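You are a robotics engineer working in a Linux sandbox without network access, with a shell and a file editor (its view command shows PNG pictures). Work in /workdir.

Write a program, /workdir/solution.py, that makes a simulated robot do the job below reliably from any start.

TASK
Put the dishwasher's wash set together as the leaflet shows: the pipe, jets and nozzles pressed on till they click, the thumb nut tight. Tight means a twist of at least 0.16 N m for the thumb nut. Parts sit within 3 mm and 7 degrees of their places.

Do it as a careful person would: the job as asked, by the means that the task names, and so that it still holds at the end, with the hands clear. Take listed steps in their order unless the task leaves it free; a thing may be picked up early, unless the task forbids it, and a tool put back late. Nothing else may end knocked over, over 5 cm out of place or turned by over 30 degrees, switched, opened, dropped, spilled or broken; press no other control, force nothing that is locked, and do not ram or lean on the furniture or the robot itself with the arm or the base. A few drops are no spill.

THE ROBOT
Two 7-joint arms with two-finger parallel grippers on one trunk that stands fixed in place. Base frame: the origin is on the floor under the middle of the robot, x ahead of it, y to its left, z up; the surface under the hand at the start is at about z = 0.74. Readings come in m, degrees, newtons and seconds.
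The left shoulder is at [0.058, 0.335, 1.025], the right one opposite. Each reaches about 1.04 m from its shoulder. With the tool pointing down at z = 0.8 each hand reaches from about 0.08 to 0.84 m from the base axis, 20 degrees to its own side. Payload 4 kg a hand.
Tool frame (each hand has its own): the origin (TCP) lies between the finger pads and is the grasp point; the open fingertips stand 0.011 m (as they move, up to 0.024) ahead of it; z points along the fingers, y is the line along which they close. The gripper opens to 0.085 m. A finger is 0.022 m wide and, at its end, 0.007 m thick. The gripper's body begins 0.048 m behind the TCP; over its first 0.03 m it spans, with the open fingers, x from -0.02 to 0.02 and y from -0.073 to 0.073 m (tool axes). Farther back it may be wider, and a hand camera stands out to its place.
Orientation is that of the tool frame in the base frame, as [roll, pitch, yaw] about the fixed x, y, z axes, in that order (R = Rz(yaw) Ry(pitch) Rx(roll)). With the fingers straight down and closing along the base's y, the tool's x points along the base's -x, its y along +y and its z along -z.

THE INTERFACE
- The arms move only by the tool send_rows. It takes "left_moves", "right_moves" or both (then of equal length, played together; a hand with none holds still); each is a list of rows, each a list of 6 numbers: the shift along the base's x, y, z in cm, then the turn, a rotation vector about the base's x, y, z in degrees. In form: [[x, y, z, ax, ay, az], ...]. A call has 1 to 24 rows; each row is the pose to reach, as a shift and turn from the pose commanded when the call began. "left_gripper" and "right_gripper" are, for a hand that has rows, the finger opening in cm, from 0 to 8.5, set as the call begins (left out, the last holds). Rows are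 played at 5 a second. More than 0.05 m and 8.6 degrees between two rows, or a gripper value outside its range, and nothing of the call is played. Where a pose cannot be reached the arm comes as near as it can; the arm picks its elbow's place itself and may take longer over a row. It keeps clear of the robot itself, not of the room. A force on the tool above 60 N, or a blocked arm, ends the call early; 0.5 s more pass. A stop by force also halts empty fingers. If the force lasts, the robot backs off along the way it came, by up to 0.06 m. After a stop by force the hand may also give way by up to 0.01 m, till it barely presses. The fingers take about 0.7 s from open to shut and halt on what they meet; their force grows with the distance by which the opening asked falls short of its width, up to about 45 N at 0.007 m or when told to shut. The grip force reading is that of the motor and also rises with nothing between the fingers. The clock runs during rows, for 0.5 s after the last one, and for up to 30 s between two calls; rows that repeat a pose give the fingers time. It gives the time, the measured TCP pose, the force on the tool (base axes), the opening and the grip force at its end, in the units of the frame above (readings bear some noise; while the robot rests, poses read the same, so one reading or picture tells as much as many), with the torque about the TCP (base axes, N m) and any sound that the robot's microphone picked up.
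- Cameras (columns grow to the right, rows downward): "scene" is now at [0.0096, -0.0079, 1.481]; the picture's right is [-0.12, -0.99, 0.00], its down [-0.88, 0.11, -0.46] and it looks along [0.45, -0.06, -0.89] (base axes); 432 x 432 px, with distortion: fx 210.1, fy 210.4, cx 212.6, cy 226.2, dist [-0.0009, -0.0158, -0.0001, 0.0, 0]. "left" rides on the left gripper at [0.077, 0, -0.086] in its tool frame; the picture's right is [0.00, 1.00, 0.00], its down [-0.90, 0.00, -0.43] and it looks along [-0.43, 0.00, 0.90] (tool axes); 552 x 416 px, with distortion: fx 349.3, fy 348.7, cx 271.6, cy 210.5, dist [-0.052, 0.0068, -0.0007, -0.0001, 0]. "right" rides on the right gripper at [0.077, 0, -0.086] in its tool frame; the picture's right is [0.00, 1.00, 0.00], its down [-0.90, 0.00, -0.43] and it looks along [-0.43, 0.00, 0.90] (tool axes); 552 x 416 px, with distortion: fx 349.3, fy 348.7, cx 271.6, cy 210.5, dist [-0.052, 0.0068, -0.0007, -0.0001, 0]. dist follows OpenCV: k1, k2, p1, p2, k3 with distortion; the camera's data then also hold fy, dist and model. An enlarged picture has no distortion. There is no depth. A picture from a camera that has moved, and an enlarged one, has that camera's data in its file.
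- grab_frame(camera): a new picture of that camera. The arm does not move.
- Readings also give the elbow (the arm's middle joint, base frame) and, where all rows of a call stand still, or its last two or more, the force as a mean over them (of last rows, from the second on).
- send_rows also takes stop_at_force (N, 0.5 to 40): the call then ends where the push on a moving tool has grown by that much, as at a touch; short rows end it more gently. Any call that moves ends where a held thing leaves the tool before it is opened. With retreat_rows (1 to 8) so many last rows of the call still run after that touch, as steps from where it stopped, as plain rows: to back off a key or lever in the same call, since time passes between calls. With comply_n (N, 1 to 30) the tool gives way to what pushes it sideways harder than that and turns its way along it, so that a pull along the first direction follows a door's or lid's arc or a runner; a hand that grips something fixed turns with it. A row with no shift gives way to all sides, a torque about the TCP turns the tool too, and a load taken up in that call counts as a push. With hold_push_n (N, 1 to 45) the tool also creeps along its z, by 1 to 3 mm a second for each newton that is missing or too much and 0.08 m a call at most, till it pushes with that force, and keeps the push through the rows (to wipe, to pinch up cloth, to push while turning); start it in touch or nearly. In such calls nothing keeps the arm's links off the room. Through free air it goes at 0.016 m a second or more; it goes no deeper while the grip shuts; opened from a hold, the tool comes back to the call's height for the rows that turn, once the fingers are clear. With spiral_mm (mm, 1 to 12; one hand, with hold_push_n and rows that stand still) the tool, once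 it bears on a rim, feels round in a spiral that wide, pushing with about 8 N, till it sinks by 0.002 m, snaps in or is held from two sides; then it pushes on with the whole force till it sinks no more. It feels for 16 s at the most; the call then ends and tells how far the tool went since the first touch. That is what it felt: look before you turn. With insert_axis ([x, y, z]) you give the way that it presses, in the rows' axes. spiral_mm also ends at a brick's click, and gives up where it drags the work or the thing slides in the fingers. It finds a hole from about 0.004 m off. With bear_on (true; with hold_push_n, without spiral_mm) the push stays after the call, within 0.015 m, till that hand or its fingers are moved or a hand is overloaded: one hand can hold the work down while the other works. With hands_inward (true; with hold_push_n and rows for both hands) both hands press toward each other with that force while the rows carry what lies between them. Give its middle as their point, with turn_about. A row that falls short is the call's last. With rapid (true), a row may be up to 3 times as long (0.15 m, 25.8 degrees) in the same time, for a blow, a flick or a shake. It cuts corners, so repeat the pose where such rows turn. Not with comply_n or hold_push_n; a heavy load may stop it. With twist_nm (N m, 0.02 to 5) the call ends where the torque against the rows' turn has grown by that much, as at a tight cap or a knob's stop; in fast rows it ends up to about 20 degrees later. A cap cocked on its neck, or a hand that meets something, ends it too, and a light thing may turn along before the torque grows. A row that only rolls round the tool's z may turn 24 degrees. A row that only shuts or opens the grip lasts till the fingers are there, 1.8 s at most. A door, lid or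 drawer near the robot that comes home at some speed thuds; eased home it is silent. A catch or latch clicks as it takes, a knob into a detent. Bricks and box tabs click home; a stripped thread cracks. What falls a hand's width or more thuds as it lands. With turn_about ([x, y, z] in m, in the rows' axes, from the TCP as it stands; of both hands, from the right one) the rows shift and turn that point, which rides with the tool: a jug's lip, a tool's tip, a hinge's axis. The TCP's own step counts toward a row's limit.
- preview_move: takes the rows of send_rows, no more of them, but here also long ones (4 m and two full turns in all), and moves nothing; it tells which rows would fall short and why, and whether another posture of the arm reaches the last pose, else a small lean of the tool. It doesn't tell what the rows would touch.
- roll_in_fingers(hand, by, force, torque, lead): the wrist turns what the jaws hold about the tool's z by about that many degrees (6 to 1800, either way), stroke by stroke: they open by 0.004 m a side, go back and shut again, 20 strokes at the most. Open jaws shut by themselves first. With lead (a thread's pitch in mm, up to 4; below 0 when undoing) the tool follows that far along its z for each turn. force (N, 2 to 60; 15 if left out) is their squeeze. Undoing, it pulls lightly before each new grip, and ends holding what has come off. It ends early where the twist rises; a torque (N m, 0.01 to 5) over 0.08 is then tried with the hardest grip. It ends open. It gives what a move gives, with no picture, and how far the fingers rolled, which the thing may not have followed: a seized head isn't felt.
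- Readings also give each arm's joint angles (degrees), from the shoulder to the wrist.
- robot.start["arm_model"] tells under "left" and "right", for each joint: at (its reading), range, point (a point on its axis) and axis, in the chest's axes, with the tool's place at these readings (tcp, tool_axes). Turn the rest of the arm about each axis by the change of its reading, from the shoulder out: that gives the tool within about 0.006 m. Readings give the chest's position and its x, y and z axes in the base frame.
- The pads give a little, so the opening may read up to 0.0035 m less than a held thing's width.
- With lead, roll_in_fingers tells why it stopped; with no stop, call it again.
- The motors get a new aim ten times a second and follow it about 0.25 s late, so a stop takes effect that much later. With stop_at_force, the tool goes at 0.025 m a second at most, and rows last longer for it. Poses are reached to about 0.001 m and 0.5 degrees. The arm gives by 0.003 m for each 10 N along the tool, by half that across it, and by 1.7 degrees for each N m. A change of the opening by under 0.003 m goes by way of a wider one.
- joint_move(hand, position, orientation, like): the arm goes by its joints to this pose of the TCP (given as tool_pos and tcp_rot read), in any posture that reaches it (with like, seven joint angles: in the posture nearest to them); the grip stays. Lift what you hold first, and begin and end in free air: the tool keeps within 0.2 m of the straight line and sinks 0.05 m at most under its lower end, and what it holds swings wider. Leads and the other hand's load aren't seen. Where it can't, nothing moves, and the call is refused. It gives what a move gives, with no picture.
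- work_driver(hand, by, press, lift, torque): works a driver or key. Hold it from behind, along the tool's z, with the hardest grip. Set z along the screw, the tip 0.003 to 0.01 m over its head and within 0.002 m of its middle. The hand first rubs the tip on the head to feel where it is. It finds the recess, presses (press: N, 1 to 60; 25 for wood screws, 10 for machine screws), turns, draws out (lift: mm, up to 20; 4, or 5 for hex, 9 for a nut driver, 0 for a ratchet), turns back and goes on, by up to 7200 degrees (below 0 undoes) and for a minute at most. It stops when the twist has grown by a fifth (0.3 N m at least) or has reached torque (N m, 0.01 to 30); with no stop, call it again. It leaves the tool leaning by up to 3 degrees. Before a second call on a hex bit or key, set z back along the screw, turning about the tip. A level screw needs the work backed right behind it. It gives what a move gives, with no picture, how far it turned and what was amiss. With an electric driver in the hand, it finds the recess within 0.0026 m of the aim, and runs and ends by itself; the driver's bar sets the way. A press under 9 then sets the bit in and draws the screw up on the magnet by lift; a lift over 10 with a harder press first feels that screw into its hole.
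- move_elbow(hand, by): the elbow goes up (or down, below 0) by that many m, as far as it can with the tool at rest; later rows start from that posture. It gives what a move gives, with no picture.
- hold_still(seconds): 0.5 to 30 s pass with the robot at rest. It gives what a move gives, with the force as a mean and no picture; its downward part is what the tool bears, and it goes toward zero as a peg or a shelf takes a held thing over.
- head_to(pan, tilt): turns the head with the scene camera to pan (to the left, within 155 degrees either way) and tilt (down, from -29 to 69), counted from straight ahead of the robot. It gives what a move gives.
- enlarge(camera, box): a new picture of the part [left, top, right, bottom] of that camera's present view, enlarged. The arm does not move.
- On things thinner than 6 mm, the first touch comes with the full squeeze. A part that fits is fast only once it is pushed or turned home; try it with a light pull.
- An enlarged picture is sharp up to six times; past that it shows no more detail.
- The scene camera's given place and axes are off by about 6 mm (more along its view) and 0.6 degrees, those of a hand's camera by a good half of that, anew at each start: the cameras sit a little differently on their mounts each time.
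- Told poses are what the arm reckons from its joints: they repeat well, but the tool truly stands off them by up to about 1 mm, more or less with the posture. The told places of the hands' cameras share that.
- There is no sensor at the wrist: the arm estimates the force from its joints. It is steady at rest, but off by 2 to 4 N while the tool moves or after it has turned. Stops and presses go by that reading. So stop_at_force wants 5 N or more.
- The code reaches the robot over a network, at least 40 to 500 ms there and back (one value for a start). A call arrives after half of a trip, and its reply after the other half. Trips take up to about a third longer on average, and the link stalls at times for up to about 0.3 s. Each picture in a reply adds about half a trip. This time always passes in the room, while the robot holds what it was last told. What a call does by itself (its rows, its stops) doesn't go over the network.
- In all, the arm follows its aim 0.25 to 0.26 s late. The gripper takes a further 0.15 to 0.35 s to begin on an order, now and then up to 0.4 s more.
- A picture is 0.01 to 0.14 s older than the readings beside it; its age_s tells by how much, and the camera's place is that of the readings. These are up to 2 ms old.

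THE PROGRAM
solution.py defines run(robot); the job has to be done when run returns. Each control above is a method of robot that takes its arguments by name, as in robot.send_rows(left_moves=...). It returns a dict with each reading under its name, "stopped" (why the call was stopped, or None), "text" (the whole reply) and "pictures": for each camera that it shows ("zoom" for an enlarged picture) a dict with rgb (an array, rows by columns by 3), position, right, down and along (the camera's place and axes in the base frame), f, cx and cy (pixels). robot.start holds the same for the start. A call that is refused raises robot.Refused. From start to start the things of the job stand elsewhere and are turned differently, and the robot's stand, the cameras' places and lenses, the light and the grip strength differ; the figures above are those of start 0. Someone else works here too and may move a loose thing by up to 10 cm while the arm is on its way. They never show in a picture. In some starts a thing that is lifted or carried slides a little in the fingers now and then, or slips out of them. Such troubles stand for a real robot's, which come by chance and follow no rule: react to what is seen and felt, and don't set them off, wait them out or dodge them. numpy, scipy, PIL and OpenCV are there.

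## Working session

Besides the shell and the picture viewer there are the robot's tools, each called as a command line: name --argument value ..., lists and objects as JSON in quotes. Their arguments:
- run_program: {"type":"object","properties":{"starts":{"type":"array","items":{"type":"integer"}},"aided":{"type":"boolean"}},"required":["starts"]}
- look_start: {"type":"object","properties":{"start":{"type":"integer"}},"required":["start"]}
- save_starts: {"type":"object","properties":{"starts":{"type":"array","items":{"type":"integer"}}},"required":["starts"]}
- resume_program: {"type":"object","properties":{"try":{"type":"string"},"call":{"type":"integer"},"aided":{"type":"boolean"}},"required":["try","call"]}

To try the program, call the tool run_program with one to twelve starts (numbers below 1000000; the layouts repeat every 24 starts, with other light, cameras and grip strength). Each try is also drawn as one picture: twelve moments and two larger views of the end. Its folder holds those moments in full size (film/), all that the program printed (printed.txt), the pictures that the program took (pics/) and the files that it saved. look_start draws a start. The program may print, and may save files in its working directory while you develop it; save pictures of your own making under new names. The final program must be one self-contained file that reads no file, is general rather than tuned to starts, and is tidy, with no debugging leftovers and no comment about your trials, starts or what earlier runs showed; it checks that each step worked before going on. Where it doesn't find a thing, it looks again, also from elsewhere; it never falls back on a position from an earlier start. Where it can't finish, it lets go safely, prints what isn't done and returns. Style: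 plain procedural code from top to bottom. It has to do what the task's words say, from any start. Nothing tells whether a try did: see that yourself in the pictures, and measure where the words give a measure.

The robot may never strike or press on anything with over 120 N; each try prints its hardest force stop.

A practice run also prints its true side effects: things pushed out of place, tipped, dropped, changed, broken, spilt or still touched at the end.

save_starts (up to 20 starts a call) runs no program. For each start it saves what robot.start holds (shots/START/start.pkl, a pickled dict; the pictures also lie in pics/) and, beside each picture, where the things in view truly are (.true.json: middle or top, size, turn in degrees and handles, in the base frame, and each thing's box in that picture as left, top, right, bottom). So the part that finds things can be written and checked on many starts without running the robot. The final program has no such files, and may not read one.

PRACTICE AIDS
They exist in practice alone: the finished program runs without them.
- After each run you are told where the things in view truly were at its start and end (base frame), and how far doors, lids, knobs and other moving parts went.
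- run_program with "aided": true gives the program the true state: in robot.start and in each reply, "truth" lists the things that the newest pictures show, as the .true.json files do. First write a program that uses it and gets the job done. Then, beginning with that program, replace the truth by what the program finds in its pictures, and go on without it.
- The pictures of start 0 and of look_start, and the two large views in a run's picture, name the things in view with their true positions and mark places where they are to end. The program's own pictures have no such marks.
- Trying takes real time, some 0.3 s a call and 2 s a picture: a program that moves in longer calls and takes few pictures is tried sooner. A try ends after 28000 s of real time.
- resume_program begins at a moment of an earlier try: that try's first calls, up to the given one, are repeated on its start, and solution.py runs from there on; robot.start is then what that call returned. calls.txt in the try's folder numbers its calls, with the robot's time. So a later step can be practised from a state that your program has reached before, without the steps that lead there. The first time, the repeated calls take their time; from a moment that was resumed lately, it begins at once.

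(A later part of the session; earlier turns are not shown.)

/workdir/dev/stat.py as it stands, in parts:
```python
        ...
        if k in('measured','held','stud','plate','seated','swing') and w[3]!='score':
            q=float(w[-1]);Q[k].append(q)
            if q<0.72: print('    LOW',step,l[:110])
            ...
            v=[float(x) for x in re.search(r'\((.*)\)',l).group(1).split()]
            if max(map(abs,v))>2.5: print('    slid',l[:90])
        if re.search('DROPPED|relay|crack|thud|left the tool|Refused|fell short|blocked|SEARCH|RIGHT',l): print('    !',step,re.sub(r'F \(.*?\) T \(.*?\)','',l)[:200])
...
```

run_program --starts '[24,25,26,27,28,29,30,31,32,33,34,35]'

```text
start 24: the program ran to its end; ended at 241 s after 148 calls; force stops 0; side effects: none; picture: runs/018_start24/film.png
truly, at the start (base frame, m): sump plate middle [0.498, -0.111, 0.844], turned -90.0 degrees; filter basket middle [0.679, -0.126, 0.768], turned -176.0 degrees; filter basket middle [0.487, -0.365, 0.768], turned -169.0 degrees; bearing ring middle [0.679, 0.341, 0.745], turned 35.0 degrees; wash arm middle [0.482, 0.126, 0.752], turned 4.0 degrees; spacer middle [0.624, 0.229, 0.752], turned -45.0 degrees; rinse arm middle [0.327, -0.196, 0.75], turned -83.0 degrees; overflow pipe middle [0.568, -0.559, 0.771], turned -72.0 degrees; wash jet middle [0.576, 0.314, 0.748], turned 61.0 degrees; wash jet middle [0.366, 0.289, 0.748], turned -11.0 degrees; wash jet middle [0.635, 0.053, 0.748], turned 53.0 degrees; wash jet middle [0.417, 0.223, 0.748], turned 112.0 degrees; rinse nozzle middle [0.715, -0.289, 0.748], turned 48.0 degrees; rinse nozzle middle [0.549, -0.462, 0.748], turned 30.0 degrees; rinse nozzle middle [0.406, -0.448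, 0.748], turned 10.0 degrees; rinse nozzle middle [0.544, -0.306, 0.748], turned 75.0 degrees
truly, at the end (base frame, m): sump plate middle [0.498, -0.111, 0.844], turned -90.0 degrees; filter basket middle [0.457, -0.001, 0.782], turned -90.0 degrees; filter basket middle [0.457, -0.221, 0.782], turned -90.0 degrees; bearing ring middle [0.679, 0.341, 0.745], turned 35.0 degrees; wash arm middle [0.482, 0.126, 0.752], turned 4.0 degrees; spacer middle [0.624, 0.229, 0.752], turned -45.0 degrees; rinse arm middle [0.327, -0.196, 0.75], turned -83.0 degrees; overflow pipe middle [0.494, -0.16, 0.806], turned -148.0 degrees; wash jet middle [0.576, 0.314, 0.748], turned 61.0 degrees; wash jet middle [0.366, 0.289, 0.748], turned -11.0 degrees; wash jet middle [0.635, 0.053, 0.748], turned 53.0 degrees; wash jet middle [0.417, 0.223, 0.748], turned 112.0 degrees; rinse nozzle middle [0.549, -0.462, 0.748], turned 30.0 degrees; rinse nozzle middle [0.406, -0.448, 0.748], turned 10.0 degrees; rinse nozzle middle [0.544, -0.306, 0.748], turned 75.0 degrees; thumb nut middle [0.452, -0.471, 0.748], turned 39.0 degrees
not done pipe 0

start 25: the program ran to its end; ended at 661 s after 345 calls; force stops 0; side effects: none; picture: runs/018_start25/film.png
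truly, at the start (base frame, m): sump plate middle [0.463, 0.462, 0.844], turned 165.0 degrees; filter basket middle [0.424, 0.727, 0.768], turned 148.0 degrees; filter basket middle [0.427, 0.244, 0.768], turned 135.0 degrees; bearing ring middle [0.549, 0.755, 0.745], turned -40.0 degrees; wash arm middle [0.374, 0.644, 0.752], turned 3.0 degrees; spacer middle [0.337, 0.914, 0.752], turned 141.0 degrees; rinse arm middle [0.39, 0.157, 0.75], turned -178.0 degrees; overflow pipe middle [0.493, -0.006, 0.771], turned -8.0 degrees; wash jet middle [0.469, 0.857, 0.748], turned 8.0 degrees; wash jet middle [0.233, 0.425, 0.748], turned -106.0 degrees; wash jet middle [0.235, 0.574, 0.748], turned -80.0 degrees; rinse nozzle middle [0.61, 0.291, 0.748], turned -52.0 degrees; rinse nozzle middle [0.602, 0.24, 0.748], turned 122.0 degrees; rinse nozzle middle [0.354, 0.282, 0.748], turned 141.0 degrees; rinse nozzle middle [0.46, -0.096, 0.748], turned -15.0 degrees; thumb nut middle [0.302, 0.021, 0.748], turned 62.0 degrees
truly, at the end (base frame, m): sump plate middle [0.463, 0.462, 0.844], turned 165.0 degrees; filter basket middle [0.366, 0.528, 0.782], turned 165.0 degrees; filter basket middle [0.58, 0.472, 0.782], turned 165.0 degrees; wash arm middle [0.458, 0.442, 0.88], turned -15.0 degrees; spacer middle [0.458, 0.443, 0.904], turned 95.0 degrees; rinse arm middle [0.458, 0.443, 0.926], turned -104.0 degrees; overflow pipe middle [0.478, 0.518, 0.821], turned 67.0 degrees; wash jet middle [0.579, 0.409, 0.893], turned -37.0 degrees; wash jet middle [0.521, 0.425, 0.893], turned -107.0 degrees; wash jet middle [0.338, 0.476, 0.893], turned 171.0 degrees; wash jet middle [0.396, 0.46, 0.893], turned -111.0 degrees; rinse nozzle middle [0.444, 0.386, 0.938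], turned -65.0 degrees; rinse nozzle middle [0.486, 0.551, 0.939], turned 151.0 degrees; rinse nozzle middle [0.472, 0.499, 0.938], turned 142.0 degrees; rinse nozzle middle [0.431, 0.334, 0.939], turned 34.0 degrees; thumb nut middle [0.458, 0.442, 0.943], turned 128.0 degrees
tight True
straight True

start 26: the program ran to its end; ended at 752 s after 373 calls; force stops 0; side effects: none; picture: runs/018_start26/film.png
truly, at the start (base frame, m): sump plate middle [0.46, -0.003, 0.844], turned -87.0 degrees; filter basket middle [0.63, 0.434, 0.768], turned 162.0 degrees; filter basket middle [0.653, -0.13, 0.768], turned 136.0 degrees; bearing ring middle [0.413, 0.381, 0.745], turned -108.0 degrees; wash arm middle [0.489, 0.293, 0.752], turned -175.0 degrees; spacer middle [0.689, 0.244, 0.752], turned 84.0 degrees; rinse arm middle [0.525, -0.269, 0.75], turned -1.0 degrees; overflow pipe middle [0.425, -0.498, 0.771], turned -38.0 degrees; wash jet middle [0.608, 0.092, 0.748], turned 81.0 degrees; wash jet middle [0.477, 0.522, 0.748], turned 134.0 degrees; wash jet middle [0.511, 0.231, 0.748], turned -97.0 degrees; wash jet middle [0.341, 0.211, 0.748], turned 0.0 degrees; rinse nozzle middle [0.549, -0.432, 0.748], turned -37.0 degrees; rinse nozzle middle [0.363, -0.316, 0.748], turned 65.0 degrees; rinse nozzle middle [0.599, -0.361, 0.748], turned 159.0 degrees; rinse nozzle middle [0.384, -0.429, 0.748], turned -97.0 degrees
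truly, at the end (base frame, m): sump plate middle [0.46, -0.003, 0.844], turned -87.0 degrees; filter basket middle [0.426, -0.115, 0.782], turned 93.0 degrees; filter basket middle [0.415, 0.104, 0.782], turned -87.0 degrees; wash arm middle [0.48, -0.002, 0.88], turned 93.0 degrees; spacer middle [0.48, -0.002, 0.904], turned 56.0 degrees; rinse arm middle [0.48, -0.002, 0.926], turned 3.0 degrees; overflow pipe middle [0.402, -0.006, 0.821], turned 28.0 degrees; wash jet middle [0.477, 0.062, 0.893], turned 24.0 degrees; wash jet middle [0.487, -0.127, 0.893], turned 61.0 degrees; wash jet middle [0.484, -0.067, 0.893], turned -123.0 degrees; wash jet middle [0.474, 0.122, 0.893], turned 3.0 degrees; rinse nozzle middle [0.422, -0.005, 0.939], turned 114.0 degrees; rinse nozzle middle [0.538, 0.001, 0.939], turned -167.0 degrees; rinse nozzle middle [0.368, -0.008, 0.939], turned -31.0 degrees; thumb nut middle [0.48, -0.002, 0.943], turned 130.0 degrees
tight True
straight True

start 27: the program ran to its end; ended at 308 s after 216 calls; force stops 0; side effects: none; picture: runs/018_start27/film.png
truly, at the start (base frame, m): sump plate middle [0.698, 0.031, 0.844], turned -88.0 degrees; filter basket middle [0.499, 0.074, 0.768], turned -87.0 degrees; filter basket middle [0.54, -0.317, 0.768], turned -159.0 degrees; bearing ring middle [0.676, 0.452, 0.745], turned -150.0 degrees; wash arm middle [0.635, 0.322, 0.752], turned 6.0 degrees; spacer middle [0.646, 0.548, 0.752], turned 171.0 degrees; rinse arm middle [0.549, -0.186, 0.75], turned 4.0 degrees; overflow pipe middle [0.858, -0.182, 0.771], turned -130.0 degrees; wash jet middle [0.507, 0.443, 0.748], turned -166.0 degrees; wash jet middle [0.393, 0.148, 0.748], turned -124.0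 degrees; wash jet middle [0.603, 0.452, 0.748], turned 110.0 degrees; wash jet middle [0.623, 0.231, 0.748], turned 148.0 degrees; rinse nozzle middle [0.484, -0.079, 0.748], turned -17.0 degrees; rinse nozzle middle [0.364, -0.297, 0.748], turned 152.0 degrees; rinse nozzle middle [0.627, -0.356, 0.748], turned 139.0 degrees; rinse nozzle middle [0.499, -0.389, 0.748], turned 52.0 degrees
truly, at the end (base frame, m): sump plate middle [0.698, 0.031, 0.844], turned -88.0 degrees; filter basket middle [0.654, 0.139, 0.782], turned -87.0 degrees; filter basket middle [0.662, -0.081, 0.782], turned -88.0 degrees; wash arm middle [0.718, 0.031, 0.88], turned -99.0 degrees; spacer middle [0.646, 0.548, 0.752], turned 171.0 degrees; rinse arm middle [0.549, -0.186, 0.75], turned 4.0 degrees; overflow pipe middle [0.64, 0.028, 0.821], turned -113.0 degrees; wash jet middle [0.708, -0.033, 0.893], turned 167.0 degrees; wash jet middle [0.737, 0.155, 0.893], turned 86.0 degrees; wash jet middle [0.728, 0.096, 0.893], turned 170.0 degrees; rinse nozzle middle [0.484, -0.079, 0.748], turned -17.0 degrees; rinse nozzle middle [0.364, -0.297, 0.748], turned 152.0 degrees; rinse nozzle middle [0.499, -0.389, 0.748], turned 52.0 degrees; thumb nut middle [0.38, -0.054, 0.748], turned 96.0 degrees
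not done jet 3

start 28: the program ran to its end; ended at 820 s after 488 calls; force stops 0; side effects: none; picture: runs/018_start28/film.png
truly, at the start (base frame, m): sump plate middle [0.42, -0.054, 0.844], turned -90.0 degrees; filter basket middle [0.618, 0.087, 0.768], turned 39.0 degrees; filter basket middle [0.608, -0.159, 0.768], turned -106.0 degrees; bearing ring middle [0.388, 0.327, 0.745], turned -59.0 degrees; wash arm middle [0.517, 0.305, 0.752], turned -96.0 degrees; spacer middle [0.299, 0.209, 0.752], turned -80.0 degrees; rinse arm middle [0.774, -0.276, 0.75], turned 158.0 degrees; overflow pipe middle [0.406, -0.476, 0.771], turned 27.0 degrees; wash jet middle [0.313, 0.155, 0.748], turned 8.0 degrees; wash jet middle [0.296, 0.322, 0.748], turned -15.0 degrees; wash jet middle [0.435, 0.264, 0.748], turned -55.0 degrees; wash jet middle [0.422, 0.172, 0.748], turned 117.0 degrees; rinse nozzle middle [0.415, -0.355, 0.748], turned 84.0 degrees; rinse nozzle middle [0.291, -0.501, 0.748], turned 54.0 degrees; thumb nut middle [0.393, -0.275, 0.748], turned -162.0 degrees; leaflet middle [0.793, 0.215, 0.873], turned -94.0 degrees
truly, at the end (base frame, m): sump plate middle [0.42, -0.054, 0.844], turned -90.0 degrees; filter basket middle [0.38, 0.056, 0.782], turned -90.0 degrees; filter basket middle [0.38, -0.165, 0.782], turned -90.0 degrees; wash arm middle [0.44, -0.054, 0.88], turned -89.0 degrees; rinse arm middle [0.439, -0.054, 0.926], turned -178.0 degrees; overflow pipe middle [0.362, -0.054, 0.821], turned 76.0 degrees; wash jet middle [0.441, -0.119, 0.893], turned -5.0 degrees; wash jet middle [0.442, -0.179, 0.893], turned -13.0 degrees; wash jet middle [0.438, 0.071, 0.893], turned -84.0 degrees; wash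 jet middle [0.439, 0.011, 0.893], turned 118.0 degrees; rinse nozzle middle [0.497, -0.052, 0.938], turned 116.0 degrees; rinse nozzle middle [0.291, -0.501, 0.748], turned 54.0 degrees; rinse nozzle middle [0.381, -0.056, 0.938], turned 45.0 degrees; rinse nozzle middle [0.3, -0.299, 0.748], turned 37.0 degrees; thumb nut middle [0.393, -0.275, 0.748], turned -162.0 degrees
not done nozzle 2

start 29: the program ran to its end; ended at 709 s after 341 calls; force stops 0; side effects: none; picture: runs/018_start29/film.png
truly, at the start (base frame, m): sump plate middle [0.455, -0.106, 0.844], turned 80.0 degrees; filter basket middle [0.668, 0.022, 0.768], turned 132.0 degrees; filter basket middle [0.834, -0.232, 0.768], turned 153.0 degrees; bearing ring middle [0.583, 0.252, 0.745], turned -94.0 degrees; wash arm middle [0.509, 0.147, 0.752], turned 0.0 degrees; spacer middle [0.743, 0.191, 0.752], turned 39.0 degrees; rinse arm middle [0.477, -0.343, 0.75], turned -8.0 degrees; overflow pipe middle [0.393, -0.572, 0.771], turned 56.0 degrees; wash jet middle [0.679, 0.273, 0.748], turned -45.0 degrees; wash jet middle [0.465, 0.243, 0.748], turned -25.0 degrees; wash jet middle [0.399, 0.264, 0.748], turned 147.0 degrees; wash jet middle [0.444, 0.307, 0.748], turned -139.0 degrees; rinse nozzle middle [0.484, -0.425, 0.748], turned 84.0 degrees; rinse nozzle middle [0.46, -0.56, 0.748], turned -122.0 degrees; rinse nozzle middle [0.659, -0.232, 0.748], turned -155.0 degrees; rinse nozzle middle [0.319, -0.414, 0.748], turned -161.0 degrees
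truly, at the end (base frame, m): sump plate middle [0.437, -0.097, 0.844], turned 79.0 degrees; filter basket middle [0.496, 0.004, 0.782], turned 79.0 degrees; filter basket middle [0.455, -0.212, 0.782], turned 80.0 degrees; wash arm middle [0.417, -0.093, 0.88], turned -101.0 degrees; spacer middle [0.417, -0.093, 0.904], turned -1.0 degrees; rinse arm middle [0.417, -0.093, 0.926], turned 5.0 degrees; overflow pipe middle [0.494, -0.108, 0.821], turned 151.0 degrees; wash jet middle [0.441, 0.03, 0.893], turned -86.0 degrees; wash jet middle [0.405, -0.157, 0.893], turned -68.0 degrees; wash jet middle [0.429, -0.029, 0.893], turned 108.0 degrees; wash jet middle [0.393, -0.216, 0.893], turned 164.0 degrees; rinse nozzle middle [0.305, -0.103, 0.939], turned -57.0 degrees; rinse nozzle middle [0.475, -0.088, 0.939], turned -118.0 degrees; rinse nozzle middle [0.359, -0.098, 0.939], turned -111.0 degrees; thumb nut middle [0.417, -0.093, 0.945], turned 134.0 degrees
tight False
straight False

start 30: the program ran to its end; ended at 708 s after 339 calls; force stops 0; side effects: none; picture: runs/018_start30/film.png
truly, at the start (base frame, m): sump plate middle [0.588, -0.107, 0.844], turned -90.0 degrees; filter basket middle [0.667, 0.3, 0.768], turned 56.0 degrees; filter basket middle [0.727, -0.551, 0.768], turned -113.0 degrees; bearing ring middle [0.619, 0.402, 0.745], turned 50.0 degrees; wash arm middle [0.716, 0.124, 0.752], turned -10.0 degrees; spacer middle [0.466, 0.205, 0.752], turned -172.0 degrees; rinse arm middle [0.548, -0.32, 0.75], turned -178.0 degrees; overflow pipe middle [0.669, -0.429, 0.771], turned 40.0 degrees; wash jet middle [0.83, 0.291, 0.748], turned -172.0 degrees; wash jet middle [0.797, 0.346, 0.748], turned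 -90.0 degrees; wash jet middle [0.824, 0.218, 0.748], turned -137.0 degrees; wash jet middle [0.74, 0.211, 0.748], turned -127.0 degrees; rinse nozzle middle [0.757, -0.215, 0.748], turned -146.0 degrees; rinse nozzle middle [0.424, -0.037, 0.748], turned -109.0 degrees; rinse nozzle middle [0.587, -0.377, 0.748], turned -116.0 degrees; rinse nozzle middle [0.744, -0.328, 0.748], turned 46.0 degrees
truly, at the end (base frame, m): sump plate middle [0.588, -0.107, 0.844], turned -90.0 degrees; filter basket middle [0.548, 0.003, 0.782], turned -90.0 degrees; filter basket middle [0.549, -0.217, 0.782], turned -89.0 degrees; wash arm middle [0.608, -0.107, 0.88], turned -90.0 degrees; spacer middle [0.608, -0.107, 0.904], turned 159.0 degrees; rinse arm middle [0.608, -0.107, 0.926], turned -180.0 degrees; overflow pipe middle [0.53, -0.108, 0.821], turned 101.0 degrees; wash jet middle [0.609, -0.232, 0.893], turned -104.0 degrees; wash jet middle [0.608, -0.172, 0.893], turned 180.0 degrees; wash jet middle [0.608, -0.042, 0.893], turned -142.0 degrees; rinse nozzle middle [0.55, -0.108, 0.939], turned -124.0 degrees; thumb nut middle [0.608, -0.107, 0.943], turned -83.0 degrees
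tight True
straight True

start 31: the program ran to its end; ended at 718 s after 328 calls; force stops 0; side effects: none; picture: runs/018_start31/film.png
truly, at the start (base frame, m): sump plate middle [0.441, -0.019, 0.844], turned -90.0 degrees; filter basket middle [0.594, 0.422, 0.768], turned -96.0 degrees; filter basket middle [0.409, -0.407, 0.768], turned 109.0 degrees; bearing ring middle [0.458, 0.489, 0.745], turned -140.0 degrees; wash arm middle [0.62, 0.236, 0.752], turned 9.0 degrees; spacer middle [0.739, 0.06, 0.752], turned 149.0 degrees; rinse arm middle [0.702, -0.319, 0.75], turned -71.0 degrees; overflow pipe middle [0.576, -0.515, 0.771], turned 83.0 degrees; wash jet middle [0.396, 0.289, 0.748], turned 33.0 degrees; wash jet middle [0.689, 0.013, 0.748], turned 89.0 degrees; wash jet middle [0.33, 0.212, 0.748], turned 144.0 degrees; wash jet middle [0.609, 0.062, 0.748], turned -84.0 degrees; rinse nozzle middle [0.49, -0.292, 0.748], turned -17.0 degrees; rinse nozzle middle [0.589, -0.259, 0.748], turned 155.0 degrees; rinse nozzle middle [0.553, -0.376, 0.748], turned 27.0 degrees; rinse nozzle middle [0.666, -0.138, 0.748], turned -79.0 degrees
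truly, at the end (base frame, m): sump plate middle [0.44, -0.022, 0.844], turned -91.0 degrees; filter basket middle [0.402, 0.09, 0.782], turned 89.0 degrees; filter basket middle [0.398, -0.131, 0.782], turned -91.0 degrees; wash arm middle [0.46, -0.022, 0.88], turned -93.0 degrees; spacer middle [0.46, -0.022, 0.904], turned 134.0 degrees; rinse arm middle [0.46, -0.022, 0.926], turned 0.0 degrees; overflow pipe middle [0.382, -0.021, 0.821], turned 128.0 degrees; wash jet middle [0.454, -0.147, 0.893], turned -14.0 degrees; wash jet middle [0.457, -0.087, 0.893], turned 58.0 degrees; wash jet middle [0.466, 0.103, 0.893], turned 140.0 degrees; wash jet middle [0.463, 0.043, 0.893], turned -101.0 degrees; rinse nozzle middle [0.402, -0.021, 0.939], turned 27.0 degrees; thumb nut middle [0.46, -0.022, 0.943], turned 159.0 degrees
tight True
straight True

start 32: the program ran to its end; ended at 507 s after 359 calls; force stops 0; side effects: none; picture: runs/018_start32/film.png
truly, at the start (base frame, m): sump plate middle [0.54, 0.16, 0.844], turned -90.0 degrees; filter basket middle [0.618, 0.455, 0.768], turned 105.0 degrees; filter basket middle [0.748, 0.152, 0.768], turned 75.0 degrees; bearing ring middle [0.675, 0.267, 0.745], turned -67.0 degrees; wash arm middle [0.393, 0.468, 0.752], turned 89.0 degrees; spacer middle [0.536, 0.462, 0.752], turned 141.0 degrees; rinse arm middle [0.612, -0.061, 0.75], turned -8.0 degrees; overflow pipe middle [0.43, -0.077, 0.771], turned 152.0 degrees; wash jet middle [0.587, 0.625, 0.748], turned 128.0 degrees; wash jet middle [0.68, 0.147, 0.748], turned 104.0 degrees; wash jet middle [0.564, 0.359, 0.748], turned -109.0 degrees; wash jet middle [0.677, 0.377, 0.748], turned -1.0 degrees; rinse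 nozzle middle [0.779, 0.086, 0.748], turned 94.0 degrees; rinse nozzle middle [0.483, -0.328, 0.748], turned -161.0 degrees; rinse nozzle middle [0.399, -0.269, 0.748], turned -67.0 degrees; rinse nozzle middle [0.822, -0.146, 0.748], turned -25.0 degrees
truly, at the end (base frame, m): sump plate middle [0.54, 0.16, 0.844], turned -90.0 degrees; filter basket middle [0.5, 0.27, 0.782], turned 90.0 degrees; filter basket middle [0.499, 0.049, 0.782], turned 96.0 degrees; wash arm middle [0.56, 0.16, 0.88], turned 89.0 degrees; rinse arm middle [0.56, 0.16, 0.926], turned 2.0 degrees; overflow pipe middle [0.482, 0.16, 0.821], turned 167.0 degrees; wash jet middle [0.558, 0.035, 0.893], turned 85.0 degrees; wash jet middle [0.561, 0.225, 0.893], turned -126.0 degrees; wash jet middle [0.562, 0.285, 0.893], turned -17.0 degrees; rinse nozzle middle [0.448, 0.157, 0.938], turned -115.0 degrees; rinse nozzle middle [0.618, 0.162, 0.938], turned 26.0 degrees; thumb nut middle [0.493, -0.179, 0.748], turned 75.0 degrees
not done nozzle 3

start 33: the program ran to its end; ended at 276 s after 139 calls; force stops 0; side effects: none; picture: runs/018_start33/film.png
truly, at the start (base frame, m): sump plate middle [0.568, 0.029, 0.844], turned -89.0 degrees; filter basket middle [0.776, 0.348, 0.768], turned -174.0 degrees; filter basket middle [0.858, -0.355, 0.768], turned 68.0 degrees; bearing ring middle [0.745, 0.175, 0.745], turned 165.0 degrees; wash arm middle [0.6, 0.24, 0.752], turned 0.0 degrees; spacer middle [0.66, 0.316, 0.752], turned 48.0 degrees; rinse arm middle [0.722, -0.061, 0.75], turned -96.0 degrees; overflow pipe middle [0.605, -0.18, 0.771], turned 158.0 degrees; wash jet middle [0.501, 0.338, 0.748], turned 175.0 degrees; wash jet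 middle [0.471, 0.292, 0.748], turned -10.0 degrees; wash jet middle [0.563, 0.322, 0.748], turned -31.0 degrees; wash jet middle [0.427, 0.152, 0.748], turned 179.0 degrees; rinse nozzle middle [0.541, -0.202, 0.748], turned -21.0 degrees; rinse nozzle middle [0.443, -0.091, 0.748], turned 33.0 degrees; rinse nozzle middle [0.515, -0.247, 0.748], turned -46.0 degrees; rinse nozzle middle [0.543, -0.33, 0.748], turned -70.0 degrees
truly, at the end (base frame, m): sump plate middle [0.568, 0.029, 0.844], turned -89.0 degrees; filter basket middle [0.526, 0.138, 0.782], turned 91.0 degrees; filter basket middle [0.53, -0.083, 0.782], turned 96.0 degrees; bearing ring middle [0.588, 0.029, 0.863], turned 146.0 degrees; wash arm middle [0.6, 0.242, 0.752], turned 2.0 degrees; spacer middle [0.66, 0.316, 0.752], turned 48.0 degrees; rinse arm middle [0.722, -0.061, 0.75], turned -96.0 degrees; overflow pipe middle [0.51, 0.027, 0.821], turned -155.0 degrees; wash jet middle [0.501, 0.338, 0.748], turned 175.0 degrees; wash jet middle [0.471, 0.292, 0.748], turned -10.0 degrees; wash jet middle [0.563, 0.322, 0.748], turned -31.0 degrees; thumb nut middle [0.61, -0.248, 0.748], turned 42.0 degrees
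not done wash arm 0

start 34: the program ran to its end; ended at 91 s after 59 calls; force stops 0; side effects: none; picture: runs/018_start34/film.png
truly, at the start (base frame, m): sump plate middle [0.485, -0.452, 0.844], turned 49.0 degrees; filter basket middle [0.641, -0.539, 0.768], turned 38.0 degrees; filter basket middle [0.126, -0.861, 0.768], turned -74.0 degrees; bearing ring middle [0.851, -0.28, 0.745], turned -53.0 degrees; wash arm middle [0.669, -0.315, 0.752], turned -40.0 degrees; spacer middle [0.949, -0.266, 0.752], turned -40.0 degrees; rinse arm middle [0.449, -0.7, 0.75], turned -136.0 degrees; wash jet middle [0.823, -0.101, 0.748], turned -90.0 degrees; wash jet middle [0.686, -0.196, 0.748], turned -130.0 degrees; wash jet middle [0.656, -0.124, 0.748], turned 113.0 degrees; rinse nozzle middle [0.368, -0.653, 0.748], turned -121.0 degrees; rinse nozzle middle [0.473, -0.739, 0.748], turned -90.0 degrees; leaflet middle [0.765, -0.651, 0.873], turned -138.0 degrees
truly, at the end (base frame, m): sump plate middle [0.485, -0.452, 0.844], turned 49.0 degrees; filter basket middle [0.728, -0.497, 0.768], turned 30.0 degrees; bearing ring middle [0.851, -0.28, 0.745], turned -53.0 degrees; wash arm middle [0.669, -0.315, 0.752], turned -40.0 degrees; spacer middle [0.949, -0.266, 0.752], turned -40.0 degrees; rinse arm middle [0.449, -0.7, 0.75], turned -136.0 degrees; overflow pipe middle [0.242, -0.646, 0.771], turned 16.0 degrees; wash jet middle [0.656, -0.124, 0.748], turned 113.0 degrees; wash jet middle [0.751, -0.309, 0.748], turned -88.0 degrees; rinse nozzle middle [0.368, -0.653, 0.748], turned -121.0 degrees; rinse nozzle middle [0.473, -0.739, 0.748], turned -90.0 degrees; rinse nozzle middle [0.193, -0.599, 0.748], turned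 115.0 degrees; rinse nozzle middle [0.32, -0.433, 0.748], turned 139.0 degrees; thumb nut middle [0.314, -0.605, 0.748], turned -30.0 degrees
not done basket 0

start 35: the program ran to its end; ended at 711 s after 367 calls; force stops 0; side effects: none; picture: runs/018_start35/film.png
truly, at the start (base frame, m): sump plate middle [0.591, 0.398, 0.844], turned 159.0 degrees; filter basket middle [0.634, 0.801, 0.768], turned 43.0 degrees; filter basket middle [0.77, 0.021, 0.768], turned 150.0 degrees; bearing ring middle [0.491, 0.85, 0.745], turned -177.0 degrees; wash arm middle [0.523, 0.6, 0.752], turned -4.0 degrees; spacer middle [0.479, 0.734, 0.752], turned 135.0 degrees; rinse arm middle [0.522, 0.089, 0.75], turned -11.0 degrees; overflow pipe middle [0.665, -0.116, 0.771], turned 61.0 degrees; wash jet middle [0.411, 0.763, 0.748], turned 152.0 degrees; wash jet middle [0.39, 0.693, 0.748], turned 50.0 degrees; wash jet middle [0.646, 0.727, 0.748], turned -74.0 degrees; wash jet middle [0.75, 0.657, 0.748], turned -62.0 degrees; rinse nozzle middle [0.721, 0.22, 0.748], turned -140.0 degrees; rinse nozzle middle [0.427, 0.013, 0.748], turned 72.0 degrees; rinse nozzle middle [0.629, 0.19, 0.748], turned -80.0 degrees; rinse nozzle middle [0.604, -0.047, 0.748], turned 147.0 degrees
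truly, at the end (base frame, m): sump plate middle [0.59, 0.397, 0.844], turned 158.0 degrees; filter basket middle [0.503, 0.474, 0.782], turned -22.0 degrees; filter basket middle [0.707, 0.394, 0.782], turned 158.0 degrees; wash arm middle [0.583, 0.378, 0.88], turned -22.0 degrees; spacer middle [0.583, 0.379, 0.904], turned 122.0 degrees; rinse arm middle [0.583, 0.379, 0.926], turned 68.0 degrees; overflow pipe middle [0.612, 0.451, 0.821], turned 40.0 degrees; wash jet middle [0.467, 0.425, 0.893], turned 101.0 degrees; wash jet middle [0.523, 0.403, 0.893], turned 13.0 degrees; wash jet middle [0.699, 0.332, 0.893], turned -111.0 degrees; wash jet middle [0.644, 0.354, 0.893], turned -99.0 degrees; rinse nozzle middle [0.604, 0.432, 0.939], turned -162.0 degrees; rinse nozzle middle [0.624, 0.483, 0.939], turned 124.0 degrees; rinse nozzle middle [0.561, 0.325, 0.939], turned -71.0 degrees; rinse nozzle middle [0.541, 0.275, 0.939], turned 167.0 degrees; thumb nut middle [0.583, 0.378, 0.943], turned 75.0 degrees
tight True
straight True
```

```bash
cd /workdir; sed -i "s/q=float(w\[-1\]);Q/q=float(w[-1]) if not (k=='plate' and int(w[3])<20) else 1;Q/; s/>2.5: print/>6: print/" dev/stat.py; python dev/stat.py runs/018_* | cut -c1-190
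```

```text
## runs/018_start24 not done pipe 0 | t 184
    ! ('pipe', 0) 63 144    >  {} [574.9 -383.8 920.4 y15 t0]  gap 0 heard: thud stopped in row 8 (right hand): the held thing left the tool; the commanded pose is now the measured one
    ! ('pipe', 0) 63 144 DROPPED pipe [574.9 -383.8 920.4 y15 t0]
    ! ('pipe', 0) 82 177    >  {} [438.8 -111.0 884.1 y45 t-0]  gap 0 stopped in row 17 (right hand): the held thing left the tool; the commanded pose is now the measured one
    ! ('pipe', 0) 82 177 DROPPED pipe [438.8 -111.0 884.1 y45 t-0]
    ('pipe', 0) {'plan': 2}
    minq {'measured': 0.881, 'held': 0.902, 'plate': 1.0, 'seated': 0.837}
## runs/018_start25 tight True | straight True | t 660
    route ('basket', 0) 11 8 route right 14 cost 20.6 room -10.5 strain 0.702 to [298.3 290.6 1015.1 y-158 t-10]
    route ('basket', 0) 13 15 route right 20 cost 30.9 room -10.4 strain 0.703 to [497.6 312.5 975.9 y79 t42]
    route ('basket', 0) 16 22 route right 8 cost 21.2 room -21.5 strain 0.777 to [340.1 409.8 1001.1 y47 t30]
    route ('basket', 0) 18 26 route right 20 cost 33.1 room -21.3 strain 0.777 to [419.5 229.4 1015.1 y-76 t-10]
    route ('nozzle', 0) 181 314 route left 29 cost 37.7 room 18.2 strain 0.934 to [354.5 279.8 839.6 y-90 t-10]
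    route ('nozzle', 0) 188 333 route left 13 cost 17.4 room 18.2 strain 0.903 to [473.1 498.3 991.3 y-90 t-10]
    ('nozzle', 2) {'plan': 1, 'held': 2, 'pushed': 2}
    route ('nozzle', 3) 225 392 route left 19 cost 44 room 6.31 strain 0 to [458.4 -95.6 838.1 y-150 t0]
    route ('nozzle', 3) 231 405 route left 13 cost 33.2 room 6.61 strain 0 to [437.2 334.2 990.1 y-101 t-0]
    ('nozzle', 3) {'plan': 1, 'held': 3, 'pushed': 3}
    340 651 NUT True -7
    minq {'measured': 0.833, 'held': 0.833, 'plate': 1.0, 'seated': 0.859, 'stud': 0.792, 'swing': 0.855}
## runs/018_start26 tight True | straight True | t 752
    ('pipe', 0) {'plan': 2, 'held': 1, 'pushed': 1}
    ('jet', 0) {'plan': 1, 'held': 2, 'pushed': 2}
    ('spacer', 0) {'plan': 2, 'held': 1, 'pushed': 1}
    ('nozzle', 2) {'plan': 1, 'held': 2, 'pushed': 2}
    ('nozzle', 3) {'plan': 1, 'held': 3, 'pushed': 3}
    352 710 NUT True -7
    minq {'measured': 0.901, 'held': 0.903, 'plate': 0.991, 'seated': 0.803, 'stud': 0.948, 'swing': 0.865}
## runs/018_start27 not done jet 3 | t 295
    LOW ('jet', 3) 146 271 held jet (-2.09 0.385 -7.67) 1.26 0.683
    slid 146 271 held jet (-2.09 0.385 -7.67) 1.26 0.683
    LOW ('jet', 3) 154 283 held jet (-0.0001 0.0804 0.179) 0.15 0.707
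    LOW ('jet', 3) 154 283 stud 96 <-0.8 3.3 0.0 y-0.0 t0.0> 0.448
    ! ('jet', 3) 155 286    >  {} [674.7 17.5 1047.1 y-19 t22]  gap 0 heard: thud stopped in row 8 (left hand): the held thing left the tool; the commanded pose is now the measured one
    ! ('jet', 3) 157 289 DROPPED jet [704.0 129.0 1050.4 y-85 t36]
    ('jet', 3) {'plan': 1, 'held': 3, 'pushed': 2}
    minq {'measured': 0.909, 'held': 0.683, 'plate': 0.935, 'seated': 0.836, 'stud': 0.448, 'swing': 0.862}
## runs/018_start28 not done nozzle 2 | t 820
    LOW ('nozzle', 0) 189 360 stud 96 <1.0 -5.8 0.0 y-0.0 t0.0> 0.25
    LOW ('nozzle', 0) 193 366 stud 96 <0.7 -0.4 0.0 y0.0 t0.0> 0.677
    ('nozzle', 0) {'plan': 1, 'held': 2, 'pushed': 1}
    LOW ('nozzle', 2) 222 420 stud 96 <2.5 -5.1 0.0 y0.0 t0.0> 0.354
    LOW ('nozzle', 2) 226 425 stud 96 <2.6 -5.8 0.0 y0.0 t0.0> 0.417
    LOW ('nozzle', 2) 230 430 stud 96 <3.2 -5.9 0.0 y-0.0 t0.0> 0.469
    LOW ('nozzle', 2) 234 435 stud 96 <3.0 -5.7 0.0 y0.0 t0.0> 0.396
    LOW ('nozzle', 2) 238 440 stud 96 <2.6 -5.8 0.0 y0.0 t0.0> 0.344
    LOW ('nozzle', 2) 242 445 stud 96 <2.5 -5.8 0.0 y0.0 t0.0> 0.365
    LOW ('nozzle', 2) 256 470 stud 96 <2.7 -5.8 0.0 y0.0 t0.0> 0.354
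    LOW ('nozzle', 2) 260 475 stud 96 <3.1 -5.8 0.0 y-0.0 t0.0> 0.417
    LOW ('nozzle', 2) 264 480 stud 96 <2.1 -5.8 0.0 y0.0 t0.0> 0.323
    LOW ('nozzle', 2) 268 485 stud 96 <2.4 -5.9 0.0 y-0.0 t0.0> 0.271
    LOW ('nozzle', 2) 272 490 stud 96 <3.1 -6.0 0.0 y0.0 t0.0> 0.396
    LOW ('nozzle', 2) 276 496 stud 96 <2.4 -5.6 0.0 y0.0 t0.0> 0.312
    LOW ('nozzle', 2) 290 520 stud 96 <3.2 -5.6 0.0 y0.0 t0.0> 0.438
    LOW ('nozzle', 2) 294 526 stud 96 <3.2 -6.1 0.0 y0.0 t0.0> 0.448
    LOW ('nozzle', 2) 298 531 stud 96 <2.4 -5.8 0.0 y-0.0 t0.0> 0.281
    LOW ('nozzle', 2) 302 536 stud 96 <2.2 -5.8 0.0 y-0.0 t0.0> 0.25
    LOW ('nozzle', 2) 306 541 stud 96 <2.5 -5.7 0.0 y0.0 t0.0> 0.354
    LOW ('nozzle', 2) 310 546 stud 96 <2.1 -5.9 0.0 y-0.0 t0.0> 0.333
    LOW ('nozzle', 2) 324 571 stud 96 <2.5 -5.7 0.0 y0.0 t0.0> 0.271
    LOW ('nozzle', 2) 328 576 stud 96 <2.3 -6.1 0.0 y0.0 t0.0> 0.323
    LOW ('nozzle', 2) 332 581 stud 96 <2.2 -6.0 0.0 y0.0 t0.0> 0.281
    LOW ('nozzle', 2) 336 586 stud 96 <2.1 -6.2 0.0 y-0.0 t0.0> 0.312
    LOW ('nozzle', 2) 340 591 stud 96 <2.4 -5.9 0.0 y0.0 t0.0> 0.26
    LOW ('nozzle', 2) 344 596 stud 96 <2.1 -6.0 0.0 y0.0 t0.0> 0.333
    LOW ('nozzle', 2) 358 622 stud 96 <2.4 -5.4 0.0 y0.0 t0.0> 0.354
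    LOW ('nozzle', 2) 362 627 stud 96 <2.1 -6.1 0.0 y-0.0 t0.0> 0.25
    LOW ('nozzle', 2) 366 632 stud 96 <1.7 -0.6 0.0 y-0.0 t0.0> 0.365
    LOW ('nozzle', 2) 370 637 stud 96 <1.9 -6.0 0.0 y-0.0 t0.0> 0.302
    LOW ('nozzle', 2) 374 642 stud 96 <1.6 -0.9 0.0 y-0.0 t0.0> 0.365
    LOW ('nozzle', 2) 378 647 stud 96 <2.3 -6.0 0.0 y-0.0 t0.0> 0.344
    LOW ('nozzle', 2) 392 673 stud 96 <3.2 -5.6 0.0 y-0.0 t0.0> 0.469
    LOW ('nozzle', 2) 396 678 stud 96 <2.6 -5.8 0.0 y-0.0 t0.0> 0.354
    LOW ('nozzle', 2) 400 683 stud 96 <2.1 -5.8 0.0 y-0.0 t0.0> 0.365
    LOW ('nozzle', 2) 404 689 stud 96 <1.8 -5.9 0.0 y0.0 t0.0> 0.25
    LOW ('nozzle', 2) 408 694 stud 96 <2.3 -5.8 0.0 y0.0 t0.0> 0.344
    LOW ('nozzle', 2) 412 699 stud 96 <2.8 9.2 0.0 y0.0 t0.0> 0.385
    LOW ('nozzle', 2) 426 724 stud 96 <2.3 -5.8 0.0 y-0.0 t0.0> 0.281
    LOW ('nozzle', 2) 430 729 stud 96 <2.8 -6.3 0.0 y-0.0 t0.0> 0.312
    LOW ('nozzle', 2) 434 734 stud 96 <2.4 -5.9 0.0 y0.0 t0.0> 0.354
    LOW ('nozzle', 2) 438 740 stud 96 <3.0 -6.1 0.0 y-0.0 t0.0> 0.448
    LOW ('nozzle', 2) 442 745 stud 96 <2.5 -6.1 0.0 y0.0 t0.0> 0.344
    LOW ('nozzle', 2) 446 750 stud 96 <2.3 -5.7 0.0 y0.0 t0.0> 0.365
    LOW ('nozzle', 2) 460 775 stud 96 <2.7 -5.9 0.0 y0.0 t0.0> 0.385
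    LOW ('nozzle', 2) 464 780 stud 96 <1.7 -6.0 0.0 y-0.0 t0.0> 0.26
    LOW ('nozzle', 2) 468 785 stud 96 <3.3 -6.1 0.0 y-0.0 t0.0> 0.385
    LOW ('nozzle', 2) 472 790 stud 96 <2.6 -5.9 0.0 y-0.0 t0.0> 0.344
    LOW ('nozzle', 2) 476 796 stud 96 <2.3 -5.9 0.0 y-0.0 t0.0> 0.344
    LOW ('nozzle', 2) 480 801 stud 96 <2.4 -6.3 0.0 y-0.0 t0.0> 0.375
    ('nozzle', 2) {'plan': 8, 'held': 48}
    minq {'measured': 0.796, 'held': 0.902, 'plate': 1, 'seated': 0.785, 'stud': 0.25, 'swing': 0.804}
## runs/018_start29 tight False | straight False | t 709
    route ('basket', 0) 3 5 route right 7 cost 17 room 30 strain 1.57 to [380.2 -516.9 1030.0 y-129 t0]
    ('basket', 0) {'plan': 3, 'held': 1, 'pushed': 1}
    LOW ('nozzle', 2) 229 436 stud 96 <-0.0 -0.6 0.0 y0.0 t0.0> 0.406
    ('nozzle', 2) {'plan': 1, 'held': 4, 'pushed': 3}
    LOW tighten 307 616 seated nut <0.0 0.0 -9.6 y0.0 t0.0> 0.4
    LOW tighten 313 633 seated nut <-0.1 0.1 -9.2 y0.0 t0.0> 0.333
    LOW tighten 319 649 seated nut <0.1 0.1 -9.7 y0.0 t0.0> 0.318
    LOW tighten 325 666 seated nut <-0.1 0.2 -10.0 y0.0 t0.0> 0.341
    LOW tighten 331 683 seated nut <0.1 0.2 9.3 y0.0 t0.0> 0.4
    334 692 NUT False -5.53
    LOW straighten 340 704 swing rinse arm 282 <-0.3 -0.8 0.1 y82.8 t0.0> 0.347
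    LOW straighten 340 704 swing wash arm 288 <-0.3 -0.0 -0.0 y-8.7 t0.0> 0.389
    minq {'measured': 0.726, 'held': 0.805, 'plate': 1.0, 'seated': 0.318, 'stud': 0.406, 'swing': 0.347}
## runs/018_start30 tight True | straight True | t 708
    slid 171 334 held rinse arm (-0.325 0.0596 -8.69) 1.31 0.821
    ('nozzle', 3) {'plan': 1, 'held': 2, 'pushed': 2}
    326 685 NUT True -7
    minq {'measured': 0.797, 'held': 0.821, 'plate': 1.0, 'seated': 0.824, 'stud': 0.854, 'swing': 0.903}
## runs/018_start31 tight True | straight True | t 718
    route ('jet', 2) 124 260 route left 12 cost 18.3 room 25 strain 0.867 to [330.2 211.3 837.9 y-75 t0]
    322 704 NUT True -6.5
    LOW straighten 327 714 swing rinse arm 282 <-0.5 -0.7 -0.6 y-1.8 t0.0> 0.55
    minq {'measured': 0.86, 'held': 0.873, 'plate': 1.0, 'seated': 0.828, 'stud': 0.917, 'swing': 0.55}
## runs/018_start32 not done nozzle 3 | t 501
    LOW ('wash arm', 0) 90 154 measured wash arm <398.7 476.8 740.0 y89.5 t0.0> 0.315
    ('wash arm', 0) {'plan': 3, 'held': 1, 'pushed': 1}
    ! ('jet', 3) 158 257    >  {} [470.3 513.4 946.6 y-79 t0]  gap 0 heard: thud stopped in row 8 (left hand): the held thing left the tool; the commanded pose is now the measured one
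    ! ('jet', 3) 158 257 DROPPED jet [470.3 513.4 946.6 y-79 t0]
    ('jet', 3) {'plan': 2, 'held': 1, 'pushed': 1}
    route ('nozzle', 0) 207 324 route left 10 cost 27 room 14.6 strain 0.992 to [773.1 84.9 841.7 y-165 t-20]
    LOW ('nozzle', 0) 215 340 stud 71 <-1.3 -9.8 0.0 y-0.0 t0.0> 0.676
    LOW ('nozzle', 0) 219 346 stud 77 <1.1 0.4 0.0 y-0.0 t0.0> 0.584
    LOW ('nozzle', 0) 223 356 stud 77 <-1.2 9.2 0.0 y-0.0 t0.0> 0.571
    LOW ('nozzle', 0) 227 365 stud 77 <-0.9 3.9 0.0 y-0.0 t0.0> 0.545
    LOW ('nozzle', 0) 231 375 stud 75 <-1.3 0.0 0.0 y0.0 t0.0> 0.693
    LOW ('nozzle', 0) 235 380 held nozzle (-0.684 -0.119 4.88) -3.1 0.711
    LOW ('nozzle', 0) 235 380 stud 77 <-1.5 4.7 0.0 y0.0 t0.0> 0.532
    route ('nozzle', 0) 237 385 route left 21 cost 26.8 room 20.1 strain 0.992 to [773.0 85.2 836.6 y-165 t-21]
    route ('nozzle', 0) 248 407 route left 12 cost 20.8 room 20.4 strain 0.992 to [500.5 159.5 994.1 y-165 t-20]
    ('nozzle', 0) {'plan': 2, 'held': 7, 'pushed': 3}
    ! ('nozzle', 1) 263 439    >  {} [594.3 152.4 991.4 y14 t28]  gap 0 heard: thud stopped in row 17 (right hand): the held thing left the tool; the commanded pose is now the measured one
    ! ('nozzle', 1) 263 439 DROPPED nozzle [594.3 152.4 991.4 y14 t28]
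    route ('nozzle', 1) 273 444 route left 23 cost 30.2 room -11.5 strain 0.109 to [398.7 -268.0 840.9 y-105 t10]
    route ('nozzle', 1) 280 459 route left 20 cost 27.3 room -11.7 strain 0.0914 to [608.7 162.0 993.0 y-15 t10]
    ('nozzle', 1) {'plan': 2, 'held': 1, 'pushed': 1}
    minq {'measured': 0.315, 'held': 0.711, 'plate': 0.923, 'seated': 0.78, 'stud': 0.532, 'swing': 0.8}
## runs/018_start33 not done wash arm 0 | t 276
    LOW ('basket', 1) 44 93 measured basket <857.5 -355.5 740.1 y62.3 t0.0> 0.644
    ('wash arm', 0) {'plan': 8}
    minq {'measured': 0.644, 'held': 0.785, 'plate': 0.978, 'seated': 0.788}
## runs/018_start34 not done basket 0 | t 77
    ('basket', 0) {'plan': 2}
    minq {'measured': 0.91}
## runs/018_start35 tight True | straight True | t 710
    ('nozzle', 3) {'plan': 1, 'held': 2, 'pushed': 2}
    ! tighten 308 576    >  {'twist_nm': 0.35} [580.3 352.6 969.2 y83 t1]  gap 0 stopped in row 5 (left hand): the held thing left the tool; the commanded pose is now the measured one
    354 689 NUT True -6.88
    minq {'measured': 0.871, 'held': 0.766, 'plate': 0.987, 'seated': 0.776, 'stud': 0.812, 'swing': 0.91}
```

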